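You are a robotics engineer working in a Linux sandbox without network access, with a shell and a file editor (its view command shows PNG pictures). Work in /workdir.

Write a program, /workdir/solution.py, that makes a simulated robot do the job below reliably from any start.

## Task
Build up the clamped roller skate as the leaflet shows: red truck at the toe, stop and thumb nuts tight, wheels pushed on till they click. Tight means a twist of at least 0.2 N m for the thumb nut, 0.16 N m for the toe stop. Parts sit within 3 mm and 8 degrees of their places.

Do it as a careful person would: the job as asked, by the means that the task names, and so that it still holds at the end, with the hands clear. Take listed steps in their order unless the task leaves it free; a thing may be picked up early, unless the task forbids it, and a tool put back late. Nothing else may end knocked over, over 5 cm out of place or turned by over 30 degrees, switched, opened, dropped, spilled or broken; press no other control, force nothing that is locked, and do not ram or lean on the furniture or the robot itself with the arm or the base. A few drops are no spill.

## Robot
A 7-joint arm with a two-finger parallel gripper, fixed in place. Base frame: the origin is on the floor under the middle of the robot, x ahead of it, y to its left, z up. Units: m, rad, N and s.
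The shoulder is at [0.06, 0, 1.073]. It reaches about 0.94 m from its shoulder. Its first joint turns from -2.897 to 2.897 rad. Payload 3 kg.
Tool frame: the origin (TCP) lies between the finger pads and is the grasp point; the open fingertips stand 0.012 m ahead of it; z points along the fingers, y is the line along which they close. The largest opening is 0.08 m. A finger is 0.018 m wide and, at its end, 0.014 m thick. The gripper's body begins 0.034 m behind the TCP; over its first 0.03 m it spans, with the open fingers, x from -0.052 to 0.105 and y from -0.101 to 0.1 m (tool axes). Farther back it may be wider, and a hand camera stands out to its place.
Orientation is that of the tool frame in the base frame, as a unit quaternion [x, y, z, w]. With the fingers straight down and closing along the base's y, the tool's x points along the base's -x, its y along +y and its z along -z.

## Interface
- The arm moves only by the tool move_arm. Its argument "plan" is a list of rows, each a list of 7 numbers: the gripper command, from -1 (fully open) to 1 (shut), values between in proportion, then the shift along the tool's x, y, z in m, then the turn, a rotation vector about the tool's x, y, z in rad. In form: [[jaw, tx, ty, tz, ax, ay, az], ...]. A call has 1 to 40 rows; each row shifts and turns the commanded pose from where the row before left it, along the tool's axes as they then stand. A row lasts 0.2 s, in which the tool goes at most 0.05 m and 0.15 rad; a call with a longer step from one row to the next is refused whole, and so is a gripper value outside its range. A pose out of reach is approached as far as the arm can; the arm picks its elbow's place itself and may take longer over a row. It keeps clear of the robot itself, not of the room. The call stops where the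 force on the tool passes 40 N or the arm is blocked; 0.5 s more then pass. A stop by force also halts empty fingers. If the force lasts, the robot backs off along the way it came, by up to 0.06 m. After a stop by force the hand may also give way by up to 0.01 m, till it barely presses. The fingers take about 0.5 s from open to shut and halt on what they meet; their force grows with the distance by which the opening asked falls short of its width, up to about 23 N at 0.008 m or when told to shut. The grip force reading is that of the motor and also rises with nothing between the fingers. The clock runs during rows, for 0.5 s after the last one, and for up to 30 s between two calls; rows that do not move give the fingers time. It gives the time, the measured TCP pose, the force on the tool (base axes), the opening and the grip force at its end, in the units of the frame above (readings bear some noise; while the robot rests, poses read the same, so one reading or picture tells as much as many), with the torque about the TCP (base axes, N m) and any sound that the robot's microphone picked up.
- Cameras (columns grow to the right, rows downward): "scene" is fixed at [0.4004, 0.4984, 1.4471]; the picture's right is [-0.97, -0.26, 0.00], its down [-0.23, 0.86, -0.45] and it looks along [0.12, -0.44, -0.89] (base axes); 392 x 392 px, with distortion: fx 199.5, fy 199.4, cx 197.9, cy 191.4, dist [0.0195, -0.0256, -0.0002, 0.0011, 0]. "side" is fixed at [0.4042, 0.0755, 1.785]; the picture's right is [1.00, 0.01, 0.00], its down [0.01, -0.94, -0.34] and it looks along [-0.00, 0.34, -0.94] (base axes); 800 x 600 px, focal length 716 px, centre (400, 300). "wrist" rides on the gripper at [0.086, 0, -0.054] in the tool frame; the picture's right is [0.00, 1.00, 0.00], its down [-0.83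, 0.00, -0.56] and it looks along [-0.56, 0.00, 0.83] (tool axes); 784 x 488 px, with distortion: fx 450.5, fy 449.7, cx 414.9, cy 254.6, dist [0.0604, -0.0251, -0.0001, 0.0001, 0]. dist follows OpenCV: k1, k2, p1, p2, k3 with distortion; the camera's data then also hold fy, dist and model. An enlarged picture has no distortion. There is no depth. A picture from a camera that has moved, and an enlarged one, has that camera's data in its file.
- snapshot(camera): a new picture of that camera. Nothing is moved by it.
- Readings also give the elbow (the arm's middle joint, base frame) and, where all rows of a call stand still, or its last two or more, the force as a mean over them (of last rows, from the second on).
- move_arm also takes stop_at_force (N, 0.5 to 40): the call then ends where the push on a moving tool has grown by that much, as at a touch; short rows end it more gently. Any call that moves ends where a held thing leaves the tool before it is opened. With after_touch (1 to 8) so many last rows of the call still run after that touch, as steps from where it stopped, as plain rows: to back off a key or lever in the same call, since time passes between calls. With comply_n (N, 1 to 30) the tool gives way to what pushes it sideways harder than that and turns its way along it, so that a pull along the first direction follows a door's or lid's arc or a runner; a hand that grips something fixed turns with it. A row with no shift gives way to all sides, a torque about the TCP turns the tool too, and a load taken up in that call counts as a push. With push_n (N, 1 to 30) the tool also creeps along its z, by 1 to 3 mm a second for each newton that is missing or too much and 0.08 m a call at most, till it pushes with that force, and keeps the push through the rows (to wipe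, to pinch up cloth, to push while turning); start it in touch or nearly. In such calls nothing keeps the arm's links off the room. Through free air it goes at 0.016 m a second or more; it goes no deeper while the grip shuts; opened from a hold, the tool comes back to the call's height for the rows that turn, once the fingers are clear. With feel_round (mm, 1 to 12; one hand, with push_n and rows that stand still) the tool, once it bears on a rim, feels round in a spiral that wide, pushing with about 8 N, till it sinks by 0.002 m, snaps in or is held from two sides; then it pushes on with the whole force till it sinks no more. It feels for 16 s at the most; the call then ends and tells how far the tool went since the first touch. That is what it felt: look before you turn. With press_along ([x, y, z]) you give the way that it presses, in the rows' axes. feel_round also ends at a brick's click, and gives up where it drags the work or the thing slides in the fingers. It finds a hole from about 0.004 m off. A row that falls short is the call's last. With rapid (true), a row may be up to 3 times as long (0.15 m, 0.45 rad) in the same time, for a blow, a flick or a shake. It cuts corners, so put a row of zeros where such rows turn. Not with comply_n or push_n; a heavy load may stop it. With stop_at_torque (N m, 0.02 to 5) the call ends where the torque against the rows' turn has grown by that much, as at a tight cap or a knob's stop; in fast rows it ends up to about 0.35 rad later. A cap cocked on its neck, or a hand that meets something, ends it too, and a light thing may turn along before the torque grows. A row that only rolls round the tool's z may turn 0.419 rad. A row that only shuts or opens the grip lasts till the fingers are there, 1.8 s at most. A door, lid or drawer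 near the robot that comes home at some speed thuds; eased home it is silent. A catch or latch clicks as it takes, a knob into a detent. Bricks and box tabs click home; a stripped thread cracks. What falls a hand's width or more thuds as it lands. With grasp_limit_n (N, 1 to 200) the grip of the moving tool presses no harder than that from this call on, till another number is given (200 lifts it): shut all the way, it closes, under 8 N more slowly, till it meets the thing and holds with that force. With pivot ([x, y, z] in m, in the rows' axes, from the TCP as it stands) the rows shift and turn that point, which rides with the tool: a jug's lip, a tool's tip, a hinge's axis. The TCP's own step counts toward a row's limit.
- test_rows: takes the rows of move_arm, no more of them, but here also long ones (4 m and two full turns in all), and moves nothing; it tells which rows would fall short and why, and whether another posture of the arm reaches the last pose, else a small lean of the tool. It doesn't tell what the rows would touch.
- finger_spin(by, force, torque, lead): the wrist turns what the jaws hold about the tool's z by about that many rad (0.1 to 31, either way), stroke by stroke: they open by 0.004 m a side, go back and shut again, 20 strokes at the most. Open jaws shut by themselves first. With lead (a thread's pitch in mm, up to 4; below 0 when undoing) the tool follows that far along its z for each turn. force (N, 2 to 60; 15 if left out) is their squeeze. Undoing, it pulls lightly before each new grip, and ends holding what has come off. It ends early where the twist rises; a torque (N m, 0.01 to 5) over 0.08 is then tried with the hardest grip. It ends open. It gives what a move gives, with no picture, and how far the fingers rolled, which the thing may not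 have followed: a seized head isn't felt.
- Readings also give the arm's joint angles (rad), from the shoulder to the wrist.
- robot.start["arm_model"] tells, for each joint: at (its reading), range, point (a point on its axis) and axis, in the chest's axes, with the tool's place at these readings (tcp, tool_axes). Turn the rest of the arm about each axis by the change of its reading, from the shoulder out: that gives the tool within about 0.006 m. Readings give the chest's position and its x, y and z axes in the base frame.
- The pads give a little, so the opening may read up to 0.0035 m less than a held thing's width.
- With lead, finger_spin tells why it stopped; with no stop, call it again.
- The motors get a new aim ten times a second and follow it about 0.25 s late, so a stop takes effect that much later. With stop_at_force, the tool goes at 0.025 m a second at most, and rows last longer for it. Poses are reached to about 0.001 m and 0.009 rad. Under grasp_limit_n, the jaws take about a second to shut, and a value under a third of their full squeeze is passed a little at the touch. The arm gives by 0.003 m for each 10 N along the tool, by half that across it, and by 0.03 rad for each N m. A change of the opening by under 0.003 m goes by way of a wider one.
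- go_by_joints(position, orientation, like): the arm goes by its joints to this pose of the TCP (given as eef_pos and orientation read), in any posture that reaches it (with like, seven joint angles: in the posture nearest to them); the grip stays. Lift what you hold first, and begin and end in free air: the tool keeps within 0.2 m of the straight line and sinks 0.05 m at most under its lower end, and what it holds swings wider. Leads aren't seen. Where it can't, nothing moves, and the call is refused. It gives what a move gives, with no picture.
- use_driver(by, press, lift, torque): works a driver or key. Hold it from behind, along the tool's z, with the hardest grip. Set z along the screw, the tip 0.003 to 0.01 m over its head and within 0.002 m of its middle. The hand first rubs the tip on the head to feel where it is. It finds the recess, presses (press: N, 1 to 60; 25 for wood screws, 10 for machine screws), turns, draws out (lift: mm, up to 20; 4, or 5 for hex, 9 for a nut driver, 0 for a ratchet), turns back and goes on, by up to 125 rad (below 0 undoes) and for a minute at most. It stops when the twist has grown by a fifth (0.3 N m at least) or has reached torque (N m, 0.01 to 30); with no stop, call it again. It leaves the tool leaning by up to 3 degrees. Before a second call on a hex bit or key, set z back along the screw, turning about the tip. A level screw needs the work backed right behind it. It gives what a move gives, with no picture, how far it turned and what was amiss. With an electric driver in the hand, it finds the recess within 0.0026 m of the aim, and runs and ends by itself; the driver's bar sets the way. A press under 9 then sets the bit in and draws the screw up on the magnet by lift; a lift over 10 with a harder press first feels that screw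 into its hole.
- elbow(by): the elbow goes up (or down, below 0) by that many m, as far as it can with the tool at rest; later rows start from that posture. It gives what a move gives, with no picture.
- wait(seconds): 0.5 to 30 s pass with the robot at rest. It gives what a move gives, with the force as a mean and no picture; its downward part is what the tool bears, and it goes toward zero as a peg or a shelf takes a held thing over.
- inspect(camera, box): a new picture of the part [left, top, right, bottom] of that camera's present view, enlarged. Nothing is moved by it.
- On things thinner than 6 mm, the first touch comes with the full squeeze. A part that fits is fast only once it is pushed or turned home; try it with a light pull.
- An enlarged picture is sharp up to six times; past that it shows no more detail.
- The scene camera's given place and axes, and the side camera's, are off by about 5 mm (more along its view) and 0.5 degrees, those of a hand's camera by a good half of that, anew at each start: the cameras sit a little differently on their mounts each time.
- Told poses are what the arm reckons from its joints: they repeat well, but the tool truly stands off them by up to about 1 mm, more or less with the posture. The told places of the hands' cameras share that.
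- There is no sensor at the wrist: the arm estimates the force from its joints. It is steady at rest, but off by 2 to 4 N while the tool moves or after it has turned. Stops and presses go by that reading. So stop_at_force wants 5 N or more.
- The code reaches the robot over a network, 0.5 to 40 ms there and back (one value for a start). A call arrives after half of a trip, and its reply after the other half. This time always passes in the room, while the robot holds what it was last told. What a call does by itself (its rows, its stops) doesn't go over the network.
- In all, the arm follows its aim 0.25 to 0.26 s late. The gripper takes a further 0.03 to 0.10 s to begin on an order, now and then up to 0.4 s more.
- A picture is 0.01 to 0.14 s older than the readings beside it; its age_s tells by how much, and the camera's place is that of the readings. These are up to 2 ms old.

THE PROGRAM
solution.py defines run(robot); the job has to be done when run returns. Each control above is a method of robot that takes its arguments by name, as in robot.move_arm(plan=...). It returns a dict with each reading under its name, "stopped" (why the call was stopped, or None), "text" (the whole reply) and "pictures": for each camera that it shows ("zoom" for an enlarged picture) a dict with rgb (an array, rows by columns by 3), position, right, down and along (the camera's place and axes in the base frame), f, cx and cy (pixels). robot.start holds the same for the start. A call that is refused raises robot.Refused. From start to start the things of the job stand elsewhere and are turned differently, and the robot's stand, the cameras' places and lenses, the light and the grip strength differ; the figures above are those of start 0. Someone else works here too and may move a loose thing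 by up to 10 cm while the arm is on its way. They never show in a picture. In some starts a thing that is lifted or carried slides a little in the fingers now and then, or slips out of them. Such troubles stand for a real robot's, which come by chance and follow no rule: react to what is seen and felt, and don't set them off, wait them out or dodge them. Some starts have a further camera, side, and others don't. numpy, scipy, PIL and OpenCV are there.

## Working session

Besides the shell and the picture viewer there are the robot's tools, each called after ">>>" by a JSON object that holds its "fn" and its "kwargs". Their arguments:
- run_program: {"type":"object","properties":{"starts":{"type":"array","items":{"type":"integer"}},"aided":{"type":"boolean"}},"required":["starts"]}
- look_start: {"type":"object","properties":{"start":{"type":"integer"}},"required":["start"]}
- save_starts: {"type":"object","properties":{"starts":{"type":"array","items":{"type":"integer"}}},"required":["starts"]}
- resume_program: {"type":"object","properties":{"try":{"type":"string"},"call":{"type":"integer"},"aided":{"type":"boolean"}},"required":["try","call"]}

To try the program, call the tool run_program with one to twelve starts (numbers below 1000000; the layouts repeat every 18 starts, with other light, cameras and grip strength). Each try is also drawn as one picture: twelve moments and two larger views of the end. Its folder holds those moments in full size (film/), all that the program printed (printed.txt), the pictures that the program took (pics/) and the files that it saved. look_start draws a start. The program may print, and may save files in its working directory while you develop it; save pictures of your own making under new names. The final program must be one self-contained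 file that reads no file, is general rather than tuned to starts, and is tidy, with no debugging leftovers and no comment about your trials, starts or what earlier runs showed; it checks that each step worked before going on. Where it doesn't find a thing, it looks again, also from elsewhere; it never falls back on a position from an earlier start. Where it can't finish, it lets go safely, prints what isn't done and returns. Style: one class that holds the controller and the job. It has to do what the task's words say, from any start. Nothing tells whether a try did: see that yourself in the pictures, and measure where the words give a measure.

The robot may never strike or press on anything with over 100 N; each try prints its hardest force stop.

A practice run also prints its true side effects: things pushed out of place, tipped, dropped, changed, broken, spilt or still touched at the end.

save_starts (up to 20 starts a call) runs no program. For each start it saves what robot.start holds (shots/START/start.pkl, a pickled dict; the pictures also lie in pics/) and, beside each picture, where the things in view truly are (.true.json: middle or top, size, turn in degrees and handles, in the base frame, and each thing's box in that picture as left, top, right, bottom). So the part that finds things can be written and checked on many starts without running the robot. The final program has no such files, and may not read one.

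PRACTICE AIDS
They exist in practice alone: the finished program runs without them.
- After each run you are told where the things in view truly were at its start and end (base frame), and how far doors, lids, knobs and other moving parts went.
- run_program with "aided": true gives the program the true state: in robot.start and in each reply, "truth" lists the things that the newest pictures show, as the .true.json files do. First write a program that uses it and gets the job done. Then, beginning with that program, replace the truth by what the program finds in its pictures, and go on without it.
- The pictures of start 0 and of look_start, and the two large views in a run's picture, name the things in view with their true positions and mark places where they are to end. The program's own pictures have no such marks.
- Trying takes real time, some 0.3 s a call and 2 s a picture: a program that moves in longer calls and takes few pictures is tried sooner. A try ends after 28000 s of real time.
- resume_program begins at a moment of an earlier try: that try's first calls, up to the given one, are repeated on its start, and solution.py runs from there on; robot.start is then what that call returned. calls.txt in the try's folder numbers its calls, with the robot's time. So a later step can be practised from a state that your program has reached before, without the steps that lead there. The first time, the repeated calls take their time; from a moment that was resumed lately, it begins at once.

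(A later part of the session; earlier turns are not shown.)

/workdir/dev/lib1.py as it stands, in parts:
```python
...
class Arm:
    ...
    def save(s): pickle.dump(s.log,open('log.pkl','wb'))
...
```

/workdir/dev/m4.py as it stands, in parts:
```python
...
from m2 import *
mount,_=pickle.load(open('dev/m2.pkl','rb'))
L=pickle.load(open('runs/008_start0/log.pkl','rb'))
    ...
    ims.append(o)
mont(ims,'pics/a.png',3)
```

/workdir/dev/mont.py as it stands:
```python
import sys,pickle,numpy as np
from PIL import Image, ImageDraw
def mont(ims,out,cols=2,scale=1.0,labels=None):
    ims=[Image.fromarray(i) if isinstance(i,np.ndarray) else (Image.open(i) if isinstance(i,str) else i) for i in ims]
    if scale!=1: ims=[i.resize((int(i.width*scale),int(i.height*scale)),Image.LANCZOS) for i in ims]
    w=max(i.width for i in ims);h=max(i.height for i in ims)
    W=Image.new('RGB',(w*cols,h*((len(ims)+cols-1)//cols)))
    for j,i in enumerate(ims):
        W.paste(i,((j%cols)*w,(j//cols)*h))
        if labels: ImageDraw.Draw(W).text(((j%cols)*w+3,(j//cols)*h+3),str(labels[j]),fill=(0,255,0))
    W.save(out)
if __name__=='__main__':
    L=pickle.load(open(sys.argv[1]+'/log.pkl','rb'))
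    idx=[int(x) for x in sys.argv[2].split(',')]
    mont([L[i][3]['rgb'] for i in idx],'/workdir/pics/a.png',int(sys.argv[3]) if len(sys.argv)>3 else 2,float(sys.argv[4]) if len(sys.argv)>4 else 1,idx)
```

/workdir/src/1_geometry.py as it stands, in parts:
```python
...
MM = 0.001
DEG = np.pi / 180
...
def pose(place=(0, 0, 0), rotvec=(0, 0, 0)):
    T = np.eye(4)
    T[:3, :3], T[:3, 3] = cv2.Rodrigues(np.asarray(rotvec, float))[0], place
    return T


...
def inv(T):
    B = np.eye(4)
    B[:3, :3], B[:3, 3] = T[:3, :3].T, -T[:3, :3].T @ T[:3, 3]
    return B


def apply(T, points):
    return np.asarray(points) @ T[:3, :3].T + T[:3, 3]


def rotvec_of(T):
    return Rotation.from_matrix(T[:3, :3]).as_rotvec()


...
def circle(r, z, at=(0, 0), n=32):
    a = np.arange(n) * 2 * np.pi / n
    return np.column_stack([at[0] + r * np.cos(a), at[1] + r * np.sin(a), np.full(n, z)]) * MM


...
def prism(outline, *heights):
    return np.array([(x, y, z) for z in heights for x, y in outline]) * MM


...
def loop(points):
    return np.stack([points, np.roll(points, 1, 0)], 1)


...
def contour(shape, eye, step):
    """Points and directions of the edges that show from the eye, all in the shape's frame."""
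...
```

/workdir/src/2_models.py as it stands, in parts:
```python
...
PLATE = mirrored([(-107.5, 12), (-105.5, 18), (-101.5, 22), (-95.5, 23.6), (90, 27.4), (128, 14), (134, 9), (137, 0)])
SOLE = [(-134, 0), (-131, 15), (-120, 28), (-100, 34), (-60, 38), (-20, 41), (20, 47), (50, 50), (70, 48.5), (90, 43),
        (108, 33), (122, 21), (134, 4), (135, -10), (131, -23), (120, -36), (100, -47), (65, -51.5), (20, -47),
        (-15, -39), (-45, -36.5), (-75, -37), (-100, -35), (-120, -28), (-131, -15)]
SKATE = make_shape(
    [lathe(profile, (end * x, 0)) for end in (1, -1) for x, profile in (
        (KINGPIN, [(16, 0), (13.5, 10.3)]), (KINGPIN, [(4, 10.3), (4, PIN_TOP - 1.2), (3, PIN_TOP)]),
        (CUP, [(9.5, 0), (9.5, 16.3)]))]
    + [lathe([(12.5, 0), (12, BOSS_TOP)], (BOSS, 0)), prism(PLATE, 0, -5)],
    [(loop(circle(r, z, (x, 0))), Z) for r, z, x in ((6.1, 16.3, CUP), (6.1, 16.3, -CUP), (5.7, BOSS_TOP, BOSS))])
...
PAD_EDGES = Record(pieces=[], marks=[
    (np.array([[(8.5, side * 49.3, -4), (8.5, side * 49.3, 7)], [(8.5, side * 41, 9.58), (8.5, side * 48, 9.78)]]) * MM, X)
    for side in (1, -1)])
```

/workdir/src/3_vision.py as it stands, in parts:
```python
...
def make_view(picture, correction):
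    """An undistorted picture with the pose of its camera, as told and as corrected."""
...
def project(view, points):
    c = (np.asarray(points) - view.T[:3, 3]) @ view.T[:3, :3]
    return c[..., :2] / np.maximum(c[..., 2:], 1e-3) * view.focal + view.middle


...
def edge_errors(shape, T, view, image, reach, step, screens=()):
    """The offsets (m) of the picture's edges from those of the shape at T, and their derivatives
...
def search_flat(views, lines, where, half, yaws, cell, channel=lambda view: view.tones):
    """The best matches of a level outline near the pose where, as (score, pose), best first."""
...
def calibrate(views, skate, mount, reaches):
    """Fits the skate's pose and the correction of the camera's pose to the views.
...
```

>>> {"fn": "run_program", "kwargs": {"starts": [0,1,2]}}

```text
start 0: the program ran to its end; ended at 18 s after 16 calls; force stops 0; side effects: none; picture: runs/009_start0/film.png
truly, at the start (base frame, m): cushion washer middle [0.4, 0.502, 0.76], turned -45.0 degrees; blue barrel cushion middle [0.369, 0.269, 0.746], turned 153.0 degrees; silver skate truck middle [0.485, 0.531, 0.757], turned 54.0 degrees; yellow cone cushion middle [0.439, 0.668, 0.752], turned -169.0 degrees; cushion washer middle [0.361, 0.541, 0.76], turned -45.0 degrees; cushion washer middle [0.638, 0.304, 0.76], turned -60.0 degrees; blue barrel cushion middle [0.698, 0.381, 0.752], turned -86.0 degrees; red skate truck middle [0.731, 0.295, 0.771], turned -60.0 degrees; yellow cone cushion middle [0.394, 0.217, 0.746], turned -32.0 degrees; cushion washer middle [0.666, 0.257, 0.76], turned -60.0 degrees; thumb nut middle [0.182, 0.555, 0.748], turned -36.0 degrees; skate wheel middle [0.23, 0.466, 0.776], turned 45.0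 degrees; skate wheel middle [0.286, 0.409, 0.776], turned 45.0 degrees; thumb nut middle [0.621, 0.114, 0.753], turned 31.0 degrees; skate wheel middle [0.519, 0.218, 0.776], turned 30.0 degrees; skate wheel middle [0.56, 0.149, 0.776], turned 30.0 degrees
truly, at the end (base frame, m): cushion washer middle [0.4, 0.502, 0.76], turned -45.0 degrees; blue barrel cushion middle [0.369, 0.269, 0.746], turned 153.0 degrees; silver skate truck middle [0.485, 0.531, 0.757], turned 54.0 degrees; yellow cone cushion middle [0.439, 0.668, 0.752], turned -169.0 degrees; cushion washer middle [0.361, 0.541, 0.76], turned -45.0 degrees; cushion washer middle [0.638, 0.304, 0.76], turned -60.0 degrees; blue barrel cushion middle [0.698, 0.381, 0.752], turned -86.0 degrees; red skate truck middle [0.731, 0.295, 0.771], turned -60.0 degrees; yellow cone cushion middle [0.394, 0.217, 0.746], turned -32.0 degrees; cushion washer middle [0.666, 0.257, 0.76], turned -60.0 degrees; thumb nut middle [0.182, 0.555, 0.748], turned -36.0 degrees; skate wheel middle [0.23, 0.466, 0.776], turned 45.0 degrees; skate wheel middle [0.286, 0.409, 0.776], turned 45.0 degrees; thumb nut middle [0.621, 0.114, 0.753], turned 31.0 degrees; skate wheel middle [0.519, 0.218, 0.776], turned 30.0 degrees; skate wheel middle [0.56, 0.149, 0.776], turned 30.0 degrees
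[np.float64(0.532), np.float64(0.34), np.float64(0.303), np.float64(0.297)]
0.5742975957698657
skate [0.4893 0.3826 0.8785] 44.72 [ 2.31 -2.1   1.57] [-7.3 -4.7  5.5] 0.31

start 1: the program ran to its end; ended at 19 s after 16 calls; force stops 0; side effects: none; picture: runs/009_start1/film.png
truly, at the start (base frame, m): cushion washer middle [0.638, 0.172, 0.76], turned -90.0 degrees; blue barrel cushion middle [0.624, 0.103, 0.746], turned 29.0 degrees; silver skate truck middle [0.707, 0.152, 0.758], turned -178.0 degrees; yellow cone cushion middle [0.746, 0.223, 0.754], turned -148.0 degrees; cushion washer middle [0.638, 0.227, 0.76], turned -90.0 degrees; cushion washer middle [0.638, -0.128, 0.76], turned -90.0 degrees; blue barrel cushion middle [0.556, -0.307, 0.746], turned -82.0 degrees; red skate truck middle [0.728, -0.075, 0.754], turned -109.0 degrees; yellow cone cushion middle [0.496, 0.093, 0.751], turned -70.0 degrees; cushion washer middle [0.638, -0.183, 0.76], turned -90.0 degrees; thumb nut middle [0.594, 0.351, 0.748], turned 147.0 degrees; skate wheel middle [0.492, 0.267, 0.776], turned 0.0 degrees; skate wheel middle [0.492, 0.187, 0.776], turned 0.0 degrees; thumb nut middle [0.573, -0.238, 0.756], turned -90.0 degrees; skate wheel middle [0.492, -0.143, 0.776], turned 0.0 degrees; skate wheel middle [0.492, -0.223, 0.776], turned 0.0 degrees
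truly, at the end (base frame, m): cushion washer middle [0.638, 0.172, 0.76], turned -90.0 degrees; blue barrel cushion middle [0.624, 0.103, 0.746], turned 29.0 degrees; silver skate truck middle [0.707, 0.152, 0.758], turned -178.0 degrees; yellow cone cushion middle [0.746, 0.223, 0.754], turned -148.0 degrees; cushion washer middle [0.638, 0.227, 0.76], turned -90.0 degrees; cushion washer middle [0.638, -0.128, 0.76], turned -90.0 degrees; blue barrel cushion middle [0.556, -0.307, 0.746], turned -82.0 degrees; red skate truck middle [0.728, -0.075, 0.754], turned -109.0 degrees; yellow cone cushion middle [0.496, 0.093, 0.751], turned -70.0 degrees; cushion washer middle [0.638, -0.183, 0.76], turned -90.0 degrees; thumb nut middle [0.594, 0.351, 0.748], turned 147.0 degrees; skate wheel middle [0.492, 0.267, 0.776], turned 0.0 degrees; skate wheel middle [0.492, 0.187, 0.776], turned 0.0 degrees; thumb nut middle [0.573, -0.238, 0.756], turned -90.0 degrees; skate wheel middle [0.492, -0.143, 0.776], turned 0.0 degrees; skate wheel middle [0.492, -0.223, 0.776], turned 0.0 degrees
[np.float64(0.46), np.float64(0.355), np.float64(0.33), np.float64(0.329)]
0.5435669849721921
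skate [0.6104 0.0227 0.8708] 0.2 [-1.01  1.5  -0.24] [-0.1  1.8 -0.2] 0.39

start 2: the program ran to its end; ended at 28 s after 20 calls; force stops 0; side effects: none; picture: runs/009_start2/film.png
truly, at the start (base frame, m): cushion washer middle [0.212, 0.713, 0.76], turned -36.0 degrees; blue barrel cushion middle [0.32, 0.651, 0.754], turned -150.0 degrees; silver skate truck middle [0.321, 0.747, 0.754], turned 19.0 degrees; yellow cone cushion middle [0.145, 0.481, 0.746], turned -113.0 degrees; cushion washer middle [0.168, 0.745, 0.76], turned -36.0 degrees; cushion washer middle [0.453, 0.46, 0.76], turned -50.0 degrees; red skate truck middle [0.531, 0.57, 0.758], turned 4.0 degrees; yellow cone cushion middle [0.555, 0.295, 0.746], turned -150.0 degrees; cushion washer middle [0.489, 0.418, 0.76], turned -50.0 degrees; thumb nut middle [0.151, 0.687, 0.756], turned 38.0 degrees; skate wheel middle [0.05, 0.649, 0.776], turned 54.0 degrees; skate wheel middle [0.115, 0.603, 0.776], turned 54.0 degrees; thumb nut middle [0.508, 0.304, 0.753], turned 33.0 degrees; skate wheel middle [0.351, 0.355, 0.776], turned 40.0 degrees; skate wheel middle [0.402, 0.293, 0.776], turned 40.0 degrees; toe stop middle [0.572, 0.385, 0.765], turned -143.0 degrees
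truly, at the end (base frame, m): cushion washer middle [0.212, 0.713, 0.76], turned -36.0 degrees; blue barrel cushion middle [0.32, 0.651, 0.754], turned -150.0 degrees; silver skate truck middle [0.321, 0.747, 0.754], turned 19.0 degrees; yellow cone cushion middle [0.145, 0.481, 0.746], turned -113.0 degrees; cushion washer middle [0.168, 0.745, 0.76], turned -36.0 degrees; cushion washer middle [0.453, 0.46, 0.76], turned -50.0 degrees; blue barrel cushion middle [0.364, 0.46, 0.746], turned -74.0 degrees; red skate truck middle [0.531, 0.57, 0.758], turned 4.0 degrees; yellow cone cushion middle [0.555, 0.295, 0.746], turned -150.0 degrees; cushion washer middle [0.489, 0.418, 0.76], turned -50.0 degrees; thumb nut middle [0.151, 0.687, 0.756], turned 38.0 degrees; skate wheel middle [0.05, 0.649, 0.776], turned 54.0 degrees; skate wheel middle [0.115, 0.603, 0.776], turned 54.0 degrees; thumb nut middle [0.508, 0.304, 0.753], turned 33.0 degrees; skate wheel middle [0.351, 0.355, 0.776], turned 40.0 degrees; skate wheel middle [0.402, 0.293, 0.776], turned 40.0 degrees
[np.float64(0.271), np.float64(0.253), np.float64(0.239), np.float64(0.238)]
0.16183335041857988
[np.float64(0.234), np.float64(0.233), np.float64(0.23), np.float64(0.229)]
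0.14941757991567114
[np.float64(0.552), np.float64(0.352), np.float64(0.334), np.float64(0.329)]
0.6201298318416704
skate [0.3106 0.5549 0.8746] 45.03 [ 0.34  2.1  -1.94] [-2.4  2.   5.2] 0.42
```

```bash
cd /workdir; ls -lt --time-style=full-iso runs/*/solution.py runs/*/cal.pkl | head -8
```

```text
-rw-r--r-- 1 agent agent   600 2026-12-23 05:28:55.035768657 +0000 runs/009_start2/cal.pkl
-rw-r--r-- 1 agent agent   600 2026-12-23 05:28:47.677349639 +0000 runs/009_start1/cal.pkl
-rw-r--r-- 1 agent agent   600 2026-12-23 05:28:41.345527070 +0000 runs/009_start0/cal.pkl
-rw-r--r-- 1 agent agent 19190 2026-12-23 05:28:05.266051213 +0000 runs/009_start1/solution.py
-rw-r--r-- 1 agent agent 19190 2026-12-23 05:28:05.024976443 +0000 runs/009_start0/solution.py
-rw-r--r-- 1 agent agent 19190 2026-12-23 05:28:01.388156028 +0000 runs/009_start2/solution.py
-rw-r--r-- 1 agent agent 11900 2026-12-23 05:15:32.595095584 +0000 runs/008_start0/solution.py
-rw-r--r-- 1 agent agent  3265 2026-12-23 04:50:56.586033669 +0000 runs/007_start0/solution.py
```

```bash
cd /workdir; cat > dev/h.py <<'E'
import os; os.environ['OMP_NUM_THREADS']='1'; os.environ['OPENBLAS_NUM_THREADS']='1'
import sys,pickle,glob,time; sys.path.insert(0,'/workdir/dev')
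from mont import mont
for f in sorted(glob.glob('/workdir/src/[1-9]*.py')): exec(compile(open(f).read(),f,'exec'))
cv2.setNumThreads(1); np.set_printoptions(suppress=True,linewidth=200,precision=3)
def draw(v,shape,T,step=0.001,col=(0,255,0),img=None,r=10):
    img=v.rgb.copy() if img is None else img
    P,_=contour(shape,apply(inv(T),v.T[:3,3]),step)
    for u in project(v,apply(T,P)):
        if abs(u).max()<5000: cv2.circle(img,(int(u[0]*16),int(u[1]*16)),r,col,-1,cv2.LINE_AA,4)
    return img
E
cat > dev/t1.py <<'E'
from h import *
for d in sys.argv[1:]:
    L=pickle.load(open(d+'/log.pkl','rb')); S,c,M=pickle.load(open(d+'/cal.pkl','rb'))
    V=[make_view(l[3],np.eye(4)) for l in L if l[0]=='survey']
    t=time.time()
    where=S.copy(); where[2,3]=.868
    hits=search_flat(V,np.vstack([loop(prism(PLATE,0)),loop(prism(SOLE,0))]),where,.03,np.arange(-6,7,1)*DEG,3*MM)
    S0=hits[0][1]@pose([0,0,.002]); print(hits[0][0],S0[:3,3],time.time()-t)
    for rs in ([6,4,3,2,1.5,1,1,.7],[5,5,4,4,3,3,2,2,2,1.5,1.5,1,1,1,1],[5,5,4,4,3,3,2,2,2,1.5,1.5]*2+[1]*8):
        t=time.time();S,c,sup=calibrate(V,S0,M,np.array(rs)*MM); print('skate',S[:3,3].round(4),np.degrees(np.arctan2(S[1,0],S[0,0])).round(2),(c[:3,3]*1000).round(2),(rotvec_of(c)*1000).round(1),round(sup,2),time.time()-t)
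E
python3 dev/t1.py runs/009_start*
```

```text
0.2808404862880707 [0.487 0.378 0.87 ] 0.1041724681854248
skate [0.489 0.379 0.875] 44.83 [-0.95  0.45  2.02] [-6.2 -2.4  1.5] 0.4 0.6088511943817139
skate [0.489 0.379 0.872] 44.87 [-1.22  2.48  4.86] [ 5.9 -3.5  1.5] 0.54 1.196047306060791
skate [0.489 0.379 0.872] 44.89 [-1.23  2.43  4.96] [ 5.9 -3.6  1.4] 0.54 2.0650172233581543
0.25152382254600525 [0.609 0.024 0.87 ] 0.09327578544616699
skate [0.61  0.023 0.87 ] 0.06 [ 0.92  1.71 -0.51] [ 2.6 -3.4  1.7] 0.4 0.4908440113067627
skate [0.611 0.022 0.87 ] 0.06 [0.6  1.82 0.1 ] [ 2.  -3.4  1.8] 0.4 0.9436182975769043
skate [0.613 0.021 0.868] 0.02 [-0.6   2.62  2.58] [ 3.1 -4.4  2. ] 0.47 2.136998176574707
0.2923121750354767 [0.311 0.553 0.87 ] 0.11200785636901855
skate [0.311 0.555 0.869] 44.77 [1.91 0.6  2.  ] [ 1.8 -3.   7. ] 0.46 0.5823423862457275
skate [0.311 0.555 0.868] 44.96 [-0.65  1.13  2.67] [5.1 4.6 5. ] 0.48 1.018326759338379
skate [0.311 0.555 0.868] 44.93 [-0.78  1.1   2.6 ] [5.  5.2 4.9] 0.48 1.8501172065734863
```

```bash
cd /workdir; cat > dev/t1.py <<'E'
from h import *
d=sys.argv[1]
L=pickle.load(open(d+'/log.pkl','rb')); S,c,M=pickle.load(open(d+'/cal.pkl','rb'))
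m,S=pickle.load(open('dev/m2.pkl','rb')); c=pose(m[:3],m[3:])
V=[make_view(l[3],c) for l in L]
ims=[draw(v,PAD_EDGES,v.told@inv(M),img=draw(v,SKATE,S,.003,r=6),r=6) for v in V]
mont(ims,'pics/a.png',2,1)
for v in V:
    e=edge_errors(SKATE,S,v,v.tones,1.5*MM,2*MM); print(np.median(abs(e.offset))*1000,e.support.mean())
E
python3 dev/t1.py runs/009_start0; python3 -c "
from PIL import Image
Image.open('/workdir/pics/a.png').crop((0,0,1568,1464)).save('/workdir/pics/a.png')"
```

```text
0.4217695147864445 0.6640265668315047
0.54039213559747 0.5315120764984967
0.5216583216074194 0.45972159053595285
0.5105132455643953 0.4828426423605947Traceback (most recent call last):
  File "/workdir/dev/t1.py", line 9, in <module>
    e=edge_errors(SKATE,S,v,v.tones,1.5*MM,2*MM); print(np.median(abs(e.offset))*1000,e.support.mean())
                                                                      ^^^^^^^^
AttributeError: 'NoneType' object has no attribute 'offset'
```

View /workdir/pics/a.png

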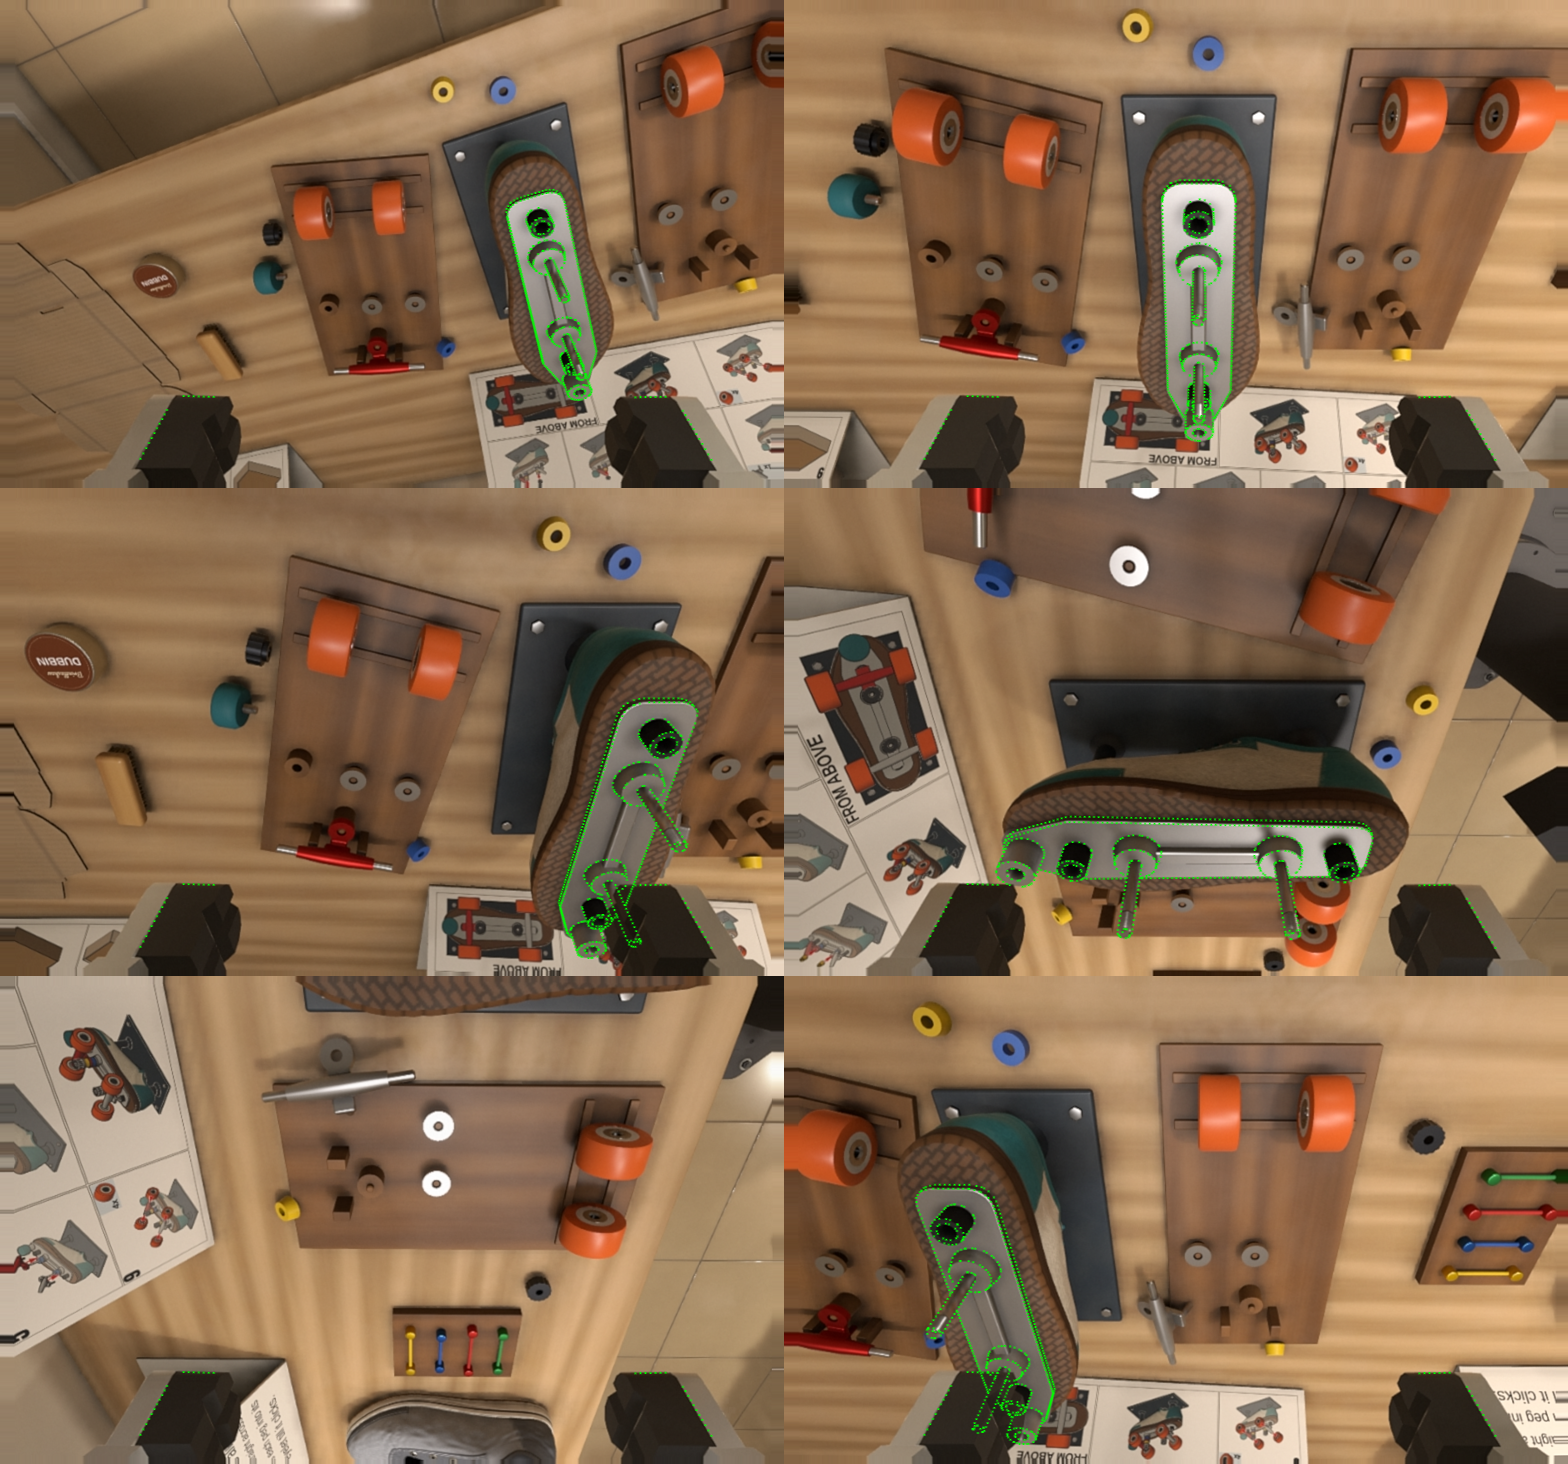

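```bash
cd /workdir; ls; ls src dev runs | head -80; cat src/1_geometry.py
```

```text
dev
pics
runs
shots
solution.py
src
start0
dev:
ba.py
core.py
e1.py
gather.py
h.py
lib0.py
lib1.py
m1.pkl
m1.py
m2.pkl
m2.py
m3.py
m4.py
mont.py
t1.py

runs:
002_start2
003_start2
004_start0
006_start2
007_start0
008_start0
009_start0
009_start1
009_start2

src:
1_geometry.py
2_models.py
3_vision.py
4_arm.py
"""Builds up the clamped roller skate in the leaflet's order.

Things are found by fitting edge models of them to pictures of the wrist camera, which is first
calibrated on the skate and the fingers. Grips and paths are chosen with a clearance model of the
hand. Each part is measured again in the fingers before it is set down, and looked at afterwards.
"""
from itertools import combinations, product
from types import SimpleNamespace as Record

import cv2
import numpy as np
from scipy import fft
from scipy.spatial import ConvexHull
from scipy.spatial.transform import Rotation

MM = 0.001
DEG = np.pi / 180
X, Y, Z = np.eye(3)


# ------------------------------------------------------------------------------------------ poses

def unit(v):
    v = np.asarray(v, float)
    return v / (np.linalg.norm(v, axis=-1, keepdims=True) + 1e-12)


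def length(v):
    return np.linalg.norm(v, axis=-1)


def angle(a, b):
    return np.arccos(np.clip(unit(a) @ unit(b), -1, 1))


def pose(place=(0, 0, 0), rotvec=(0, 0, 0)):
    T = np.eye(4)
    T[:3, :3], T[:3, 3] = cv2.Rodrigues(np.asarray(rotvec, float))[0], place
    return T


def turned(rotvec):
    return pose(rotvec=rotvec)


def frame(place, z, x=X):
    """The pose whose z is as given and whose x is as near to the given one as it can be."""
    z = unit(z)
    y = unit(np.cross(z, x if length(np.cross(z, x)) > 1e-3 else np.roll(x, 1)))
    T = pose(place)
    T[:3, :3] = np.column_stack([np.cross(y, z), y, z])
    return T


def inv(T):
    B = np.eye(4)
    B[:3, :3], B[:3, 3] = T[:3, :3].T, -T[:3, :3].T @ T[:3, 3]
    return B


def apply(T, points):
    return np.asarray(points) @ T[:3, :3].T + T[:3, 3]


def rotvec_of(T):
    return Rotation.from_matrix(T[:3, :3]).as_rotvec()


def heading(yaw):
    return np.array([np.cos(yaw), np.sin(yaw), 0.0])


def hand_down(place, yaw):
    """The tool pose with the fingers straight down and the camera looking toward yaw."""
    return frame(place, -Z, -heading(yaw))


# ----------------------------------------------------------------------------------------- shapes

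def circle(r, z, at=(0, 0), n=32):
    a = np.arange(n) * 2 * np.pi / n
    return np.column_stack([at[0] + r * np.cos(a), at[1] + r * np.sin(a), np.full(n, z)]) * MM


def lathe(profile, at=(0, 0), n=32):
    return np.vstack([circle(r, z, at, n) for r, z in profile])


def block(xs, ys, zs):
    return np.array(list(product(xs, ys, zs))) * MM


def prism(outline, *heights):
    return np.array([(x, y, z) for z in heights for x, y in outline]) * MM


def mirrored(half):
    return half + [(x, -y) for x, y in half[::-1] if y]


def loop(points):
    return np.stack([points, np.roll(points, 1, 0)], 1)


def along_lines(lines, step):
    """Evenly spaced points on straight lines, with the lines' directions."""
    run = lines[:, 1] - lines[:, 0]
    size = length(run)
    total = np.cumsum(size)
    s = np.arange(step / 2, total[-1], step)
    k = np.searchsorted(total, s)
    return lines[k, 1] - run[k] * ((total[k] - s) / size[k])[:, None], unit(run)[k]


def make_piece(points):
    """A convex piece: its corners, its faces' planes, and its edges with the faces beside them."""
    hull = ConvexHull(points)
    ends, faces = [], []
    for f, (corners, others) in enumerate(zip(hull.simplices, hull.neighbors)):
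        for k, g in enumerate(others):
            if f < g and hull.equations[f, :3] @ hull.equations[g, :3] < 0.99999:
                ends.append(points[np.delete(corners, k)])
                faces.append(hull.equations[[f, g]])
    faces, centre = np.array(faces), (points.min(0) + points.max(0)) / 2
    return Record(corners=points[hull.vertices], triangles=points[hull.simplices], ends=np.array(ends),
                  planes=np.unique(hull.equations.round(6), axis=0), faces=faces, centre=centre,
                  sharp=(faces[:, 0, :3] * faces[:, 1, :3]).sum(1) < 0.8, radius=length(points - centre).max())


def skin_of(pieces, step):
    """Points all over the pieces' faces, about step apart."""
    points = []
    for a, b, c in np.vstack([p.triangles for p in pieces]):
        n = int(max(length(b - a), length(c - a), length(c - b)) / step * 1.3) + 1
        i, j = np.nonzero(np.add.outer(np.arange(n + 1), np.arange(n + 1)) <= n)
        points.append(a + np.outer(i / n, b - a) + np.outer(j / n, c - a))
    points = np.vstack([p.corners for p in pieces] + points)
    return points[np.unique(np.round(points / step), axis=0, return_index=True)[1]]


def make_shape(pieces, marks=(), step=3 * MM):
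    """A union of convex pieces. marks are lines on its faces, each set with the face's normal."""
    pieces = [make_piece(p) for p in pieces]
    corners = np.vstack([p.corners for p in pieces])
    centre = (corners.min(0) + corners.max(0)) / 2
    return Record(pieces=pieces, marks=marks, corners=corners, centre=centre,
                  radius=length(corners - centre).max(), skin=skin_of(pieces, step))


def hides(shape, T, points, eye):
    """Which of the points the shape, standing at T, hides from the eye."""
    back = inv(T)
    points, eye = apply(back, points), apply(back, eye)
    rays, hidden = unit(points - eye), np.zeros(len(points), bool)
    for piece in shape.pieces:
        middle = piece.centre - eye
        near = ~hidden & (middle @ middle - (rays @ middle) ** 2 < piece.radius ** 2)
        if near.any():
            a = points[near] @ piece.planes[:, :3].T + piece.planes[:, 3] + 0.15 * MM
            b = piece.planes[:, :3] @ eye + piece.planes[:, 3] + 0.15 * MM
            t = a / np.where(a == b, 1e-12, a - b)
            hidden[near] = np.where(b <= a, t, 0).max(1).clip(0) < np.where(b > a, t, 1).min(1).clip(None, 1)
    return hidden


def contour(shape, eye, step):
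    """Points and directions of the edges that show from the eye, all in the shape's frame."""
    lines = [m for m, normal in shape.marks if unit(eye - m[0, 0]) @ normal > 0.15]
    for piece in shape.pieces:
        front = piece.faces[..., :3] @ eye + piece.faces[..., 3] > 0
        lines.append(piece.ends[(front[:, 0] != front[:, 1]) | (piece.sharp & front[:, 0])])
    points, runs = along_lines(np.vstack(lines), step)
    seen = ~hides(shape, np.eye(4), points, eye)
    return points[seen], runs[seen]
```

```bash
cd /workdir; cat src/2_models.py src/3_vision.py src/4_arm.py
```

```text
# ------------------------------------------------------------------------- the things (sizes in mm)

# The skate's frame lies on its plate midway between the kingpins, with x toward the toe.
KINGPIN, CUP, BOSS = 47, 87, 122
PIN_TOP, BOSS_TOP, TABLE = 60.8, 19.3, -130.2
PLATE = mirrored([(-107.5, 12), (-105.5, 18), (-101.5, 22), (-95.5, 23.6), (90, 27.4), (128, 14), (134, 9), (137, 0)])
SOLE = [(-134, 0), (-131, 15), (-120, 28), (-100, 34), (-60, 38), (-20, 41), (20, 47), (50, 50), (70, 48.5), (90, 43),
        (108, 33), (122, 21), (134, 4), (135, -10), (131, -23), (120, -36), (100, -47), (65, -51.5), (20, -47),
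        (-15, -39), (-45, -36.5), (-75, -37), (-100, -35), (-120, -28), (-131, -15)]
SKATE = make_shape(
    [lathe(profile, (end * x, 0)) for end in (1, -1) for x, profile in (
        (KINGPIN, [(16, 0), (13.5, 10.3)]), (KINGPIN, [(4, 10.3), (4, PIN_TOP - 1.2), (3, PIN_TOP)]),
        (CUP, [(9.5, 0), (9.5, 16.3)]))]
    + [lathe([(12.5, 0), (12, BOSS_TOP)], (BOSS, 0)), prism(PLATE, 0, -5)],
    [(loop(circle(r, z, (x, 0))), Z) for r, z, x in ((6.1, 16.3, CUP), (6.1, 16.3, -CUP), (5.7, BOSS_TOP, BOSS))])

# Edges of the left and right finger pads in the tool's frame, with the hand wide open.
PAD_EDGES = Record(pieces=[], marks=[
    (np.array([[(8.5, side * 49.3, -4), (8.5, side * 49.3, 7)], [(8.5, side * 41, 9.58), (8.5, side * 48, 9.78)]]) * MM, X)
    for side in (1, -1)])


# --------------------------------------------------------------------------------------- pictures

def make_view(picture, correction):
    """An undistorted picture with the pose of its camera, as told and as corrected."""
    K = np.array([[picture['f'], 0, picture['cx'] - 0.5],
                  [0, picture.get('fy', picture['f']), picture['cy'] - 0.5], [0, 0, 1]])
    rgb = np.ascontiguousarray(picture['rgb'], np.uint8)
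    if picture.get('dist') is not None:
        maps = cv2.initUndistortRectifyMap(K, np.array(picture['dist'], float), None, K, rgb.shape[1::-1], cv2.CV_32FC1)
        rgb = cv2.remap(rgb, *maps, cv2.INTER_CUBIC, borderMode=cv2.BORDER_REPLICATE)
    told = frame(picture['position'], picture['along'], picture['right'])
    tones = np.log(cv2.GaussianBlur(rgb.astype(np.float32), (0, 0), 0.9) + 12)
    return Record(focal=K.diagonal()[:2], middle=K[:2, 2], size=np.array(rgb.shape[1::-1]), rgb=rgb, tones=tones,
                  told=told, T=told @ correction, screens=[])


def project(view, points):
    c = (np.asarray(points) - view.T[:3, 3]) @ view.T[:3, :3]
    return c[..., :2] / np.maximum(c[..., 2:], 1e-3) * view.focal + view.middle


def ray(view, uv):
    return unit(view.T[:3, :3] @ np.append((uv - view.middle) / view.focal, 1))


def inside(view, uv, border=3):
    return ((uv > border) & (uv < view.size - 1 - border)).all(-1)


def sample(image, uv):
    uv = uv.astype(np.float32)
    return cv2.remap(image, uv[..., 0], uv[..., 1], cv2.INTER_LINEAR, borderMode=cv2.BORDER_REPLICATE)


def find_edges(image, uv, normal, reach):
    """How far along each normal the likeliest step in the image lies (px), and how high it is."""
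    s = np.linspace(-1, 1, 21) * reach
    gap = max(1.0, reach / 8)
    line = uv[:, None] + normal[:, None] * s[:, None]
    across, aside = normal[:, None] * gap, normal[:, None, ::-1] * [gap, -gap]
    step = sum(sample(image, line + aside * k + across) - sample(image, line + aside * k - across) for k in (-1, 1))
    g = length(step.reshape(len(uv), len(s), -1)) / 2
    peak = (g[:, 1:-1] >= g[:, :-2]) & (g[:, 1:-1] >= g[:, 2:])
    k = np.argmax(peak * np.sqrt(g[:, 1:-1]) * np.exp(-0.7 * (s[1:-1] / reach) ** 2), 1) + 1
    i = np.arange(len(uv))
    a, b, c = g[i, k - 1], g[i, k], g[i, k + 1]
    fine = np.clip(0.5 * (a - c) / np.minimum(a - 2 * b + c, -1e-6), -0.5, 0.5)
    return s[k] + fine * (s[1] - s[0]), b * peak[i, k - 1]


def edge_errors(shape, T, view, image, reach, step, screens=()):
    """The offsets (m) of the picture's edges from those of the shape at T, and their derivatives
    by a shift and turn of the shape and of the camera, each in its own frame."""
    eye = view.T[:3, 3]
    local, runs = contour(shape, apply(inv(T), eye), step)
    points = apply(T, local)
    uv = project(view, points)
    seen = inside(view, uv)
    for other, at in [*view.screens, *screens]:
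        if seen.any():
            seen[seen] = ~hides(other, at, points[seen], eye)
    if seen.sum() < 5:
        return None
    local, runs, points, uv = local[seen], runs[seen], points[seen], uv[seen]
    normal = unit(project(view, points + runs @ T[:3, :3].T * 1e-4) - uv)[:, ::-1] * [1, -1]
    c = apply(inv(view.T), points)
    scale = view.focal[0] / c[:, 2]
    reach_px = max(2.5, reach * scale.mean())
    offset, height = find_edges(image, uv, normal, reach_px)
    slope = np.column_stack([normal, -(normal * c[:, :2]).sum(1) / c[:, 2]])
    own = slope @ view.T[:3, :3].T @ T[:3, :3]
    strength = np.clip((height - 0.03) / 0.15, 0, 1)
    return Record(offset=offset / scale, weight=strength / (1 + (offset / (0.4 * reach_px)) ** 2) ** 2,
                  by_shape=np.hstack([own, np.cross(local, own)]), by_camera=-np.hstack([slope, np.cross(c, slope)]),
                  support=strength * np.exp(-(offset / max(1.0, 0.25 * reach_px)) ** 2), share=seen.mean())


def search_flat(views, lines, where, half, yaws, cell, channel=lambda view: view.tones):
    """The best matches of a level outline near the pose where, as (score, pose), best first."""
    n = fft.next_fast_len(int(2 * (half + length(lines).max()) / cell))
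    ticks = (np.arange(2 * n) - n + 0.5) * cell / 2
    grid = apply(where, np.stack([*np.meshgrid(ticks, ticks), np.zeros((2 * n, 2 * n))], -1))
    field = np.zeros((n, n), np.complex64)
    for view in views:
        uv = project(view, grid)
        flat = sample(channel(view), uv).reshape(2 * n, 2 * n, -1)
        down, right = np.gradient(flat, axis=(0, 1))
        edge = ((right + 1j * down) ** 2).sum(-1) * inside(view, uv)
        edge /= abs(edge) + 0.003
        parts = cv2.GaussianBlur(np.dstack([edge.real, edge.imag]).astype(np.float32), (0, 0), 1.5)
        field += cv2.resize(parts, (n, n), interpolation=cv2.INTER_AREA) @ [1, 1j]
    spectrum, (points, runs) = fft.fft2(field), along_lines(lines, cell / 2)
    points, runs = points[:, :2] @ [1, 1j], runs[:, :2] @ [1, 1j]
    spots = ticks[::2] + cell / 4
    best, best_yaw = np.full((n, n), -1.0), np.zeros((n, n))
    for yaw in yaws:
        at, kernel = points * np.exp(1j * yaw) / cell, np.zeros((n, n), np.complex64)
        np.add.at(kernel, (np.rint(at.imag).astype(int), np.rint(at.real).astype(int)), -(runs * np.exp(1j * yaw)) ** 2)
        score = fft.ifft2(spectrum * fft.fft2(kernel).conj()).real / len(points) / len(views)
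        best_yaw[score > best] = yaw
        best = np.maximum(best, score)
    best[np.maximum.outer(abs(spots), abs(spots)) > half] = -1
    rows, cols = np.nonzero((best == cv2.dilate(best, np.ones((5, 5)))) & (best > 0))
    order = np.argsort(-best[rows, cols])[:30]
    return [(best[r, c], where @ pose([spots[c], spots[r], 0], Z * best_yaw[r, c]))
            for r, c in zip(rows[order], cols[order])]


def calibrate(views, skate, mount, reaches):
    """Fits the skate's pose and the correction of the camera's pose to the views.
    Returns both, and the share of the skate's edges that the pictures bear out."""
    error = np.zeros(6)
    prior = np.diag((0.3 * MM / np.array([1, 1, 1, 1e-5, 1e-5, 1, 0.003, 0.003, 0.005, 0.006, 0.006, 0.006])) ** 2)
    for reach in reaches:
        normal, pull, support = prior.copy(), -prior @ np.r_[np.zeros(6), error], [0.0]
        for view in views:
            view.T = view.told @ pose(error[:3], error[3:])
            for shape, T, step in ((SKATE, skate, 2 * MM), (PAD_EDGES, view.told @ inv(mount), 0.7 * MM)):
                e = edge_errors(shape, T, view, view.tones, reach if shape is SKATE else min(reach, 3 * MM), step,
                                () if shape is SKATE else None or ())
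                if e and (shape is SKATE or reach < 2.5 * MM):
                    J = np.hstack([e.by_shape * (shape is SKATE), e.by_camera])
                    normal += 0.05 * J.T @ (J * e.weight[:, None])
                    pull += 0.05 * J.T @ (e.weight * e.offset)
                    support += list(e.support) * (shape is SKATE)
        change = np.linalg.solve(normal, pull)
        skate, error = skate @ pose(change[:3], Z * change[5]), error + change[6:]
    return skate, pose(error[:3], error[3:]), np.mean(support)


# ---------------------------------------------------------------------------------------- the arm

def forward(arm, q):
    """The tool's pose, its Jacobian and the joints' places at the joint angles q."""
    T, axes, places = arm.chest, [], []
    for axis, point, change in zip(arm.axes, arm.points, q - arm.at):
        axes.append(T[:3, :3] @ axis)
        places.append(apply(T, point))
        link = turned(axis * change)
        link[:3, 3] = point - link[:3, :3] @ point
        T = T @ link
    T, axes, places = T @ arm.tool, np.array(axes), np.array(places)
    return T, np.vstack([np.cross(axes, T[:3, 3] - places).T, axes.T]), places


def posture_for(arm, T, seed=None):
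    """Joint angles with the elbow high and off the limits that put the tool at T, or None."""
    low, high = arm.limits.T + [[0.06], [-0.06]]
    high[1], low[3] = 1.45, 0.62
    q = seed
    if seed is None:
        toward = T[:3, 3] - 0.2 * T[:3, 2] - apply(arm.chest, arm.points[0])
        swing, middle = np.arctan2(toward[1], toward[0]), arm.limits[6].mean()
        roll = swing - np.arctan2(T[0, 1] + T[1, 0], T[0, 0] - T[1, 1]) + np.pi
        q = np.array([swing, 0.3, 0, 1.9, 0, 1, (roll - middle + np.pi) % (2 * np.pi) - np.pi + middle])
    q, free = np.clip(q, low, high), np.array([1, 1, 0.05, 1, 1, 1, 1])
    for _ in range(30):
        now, J, _ = forward(arm, q)
        miss = np.r_[T[:3, 3] - now[:3, 3], rotvec_of(T @ inv(now))]
        if abs(miss).max() < 1e-3:
            return q if abs(q[2]) < 0.8 else None
        weight = free
        for _ in range(2):
            step = weight * (J.T @ np.linalg.solve((J * weight) @ J.T + 1e-4 * np.eye(6), miss))
            weight = free * ~(((q <= low) & (step < 0)) | ((q >= high) & (step > 0)))
        q = np.clip(q + step / max(1, abs(step).max() / 0.4), low, high)
    return None
```

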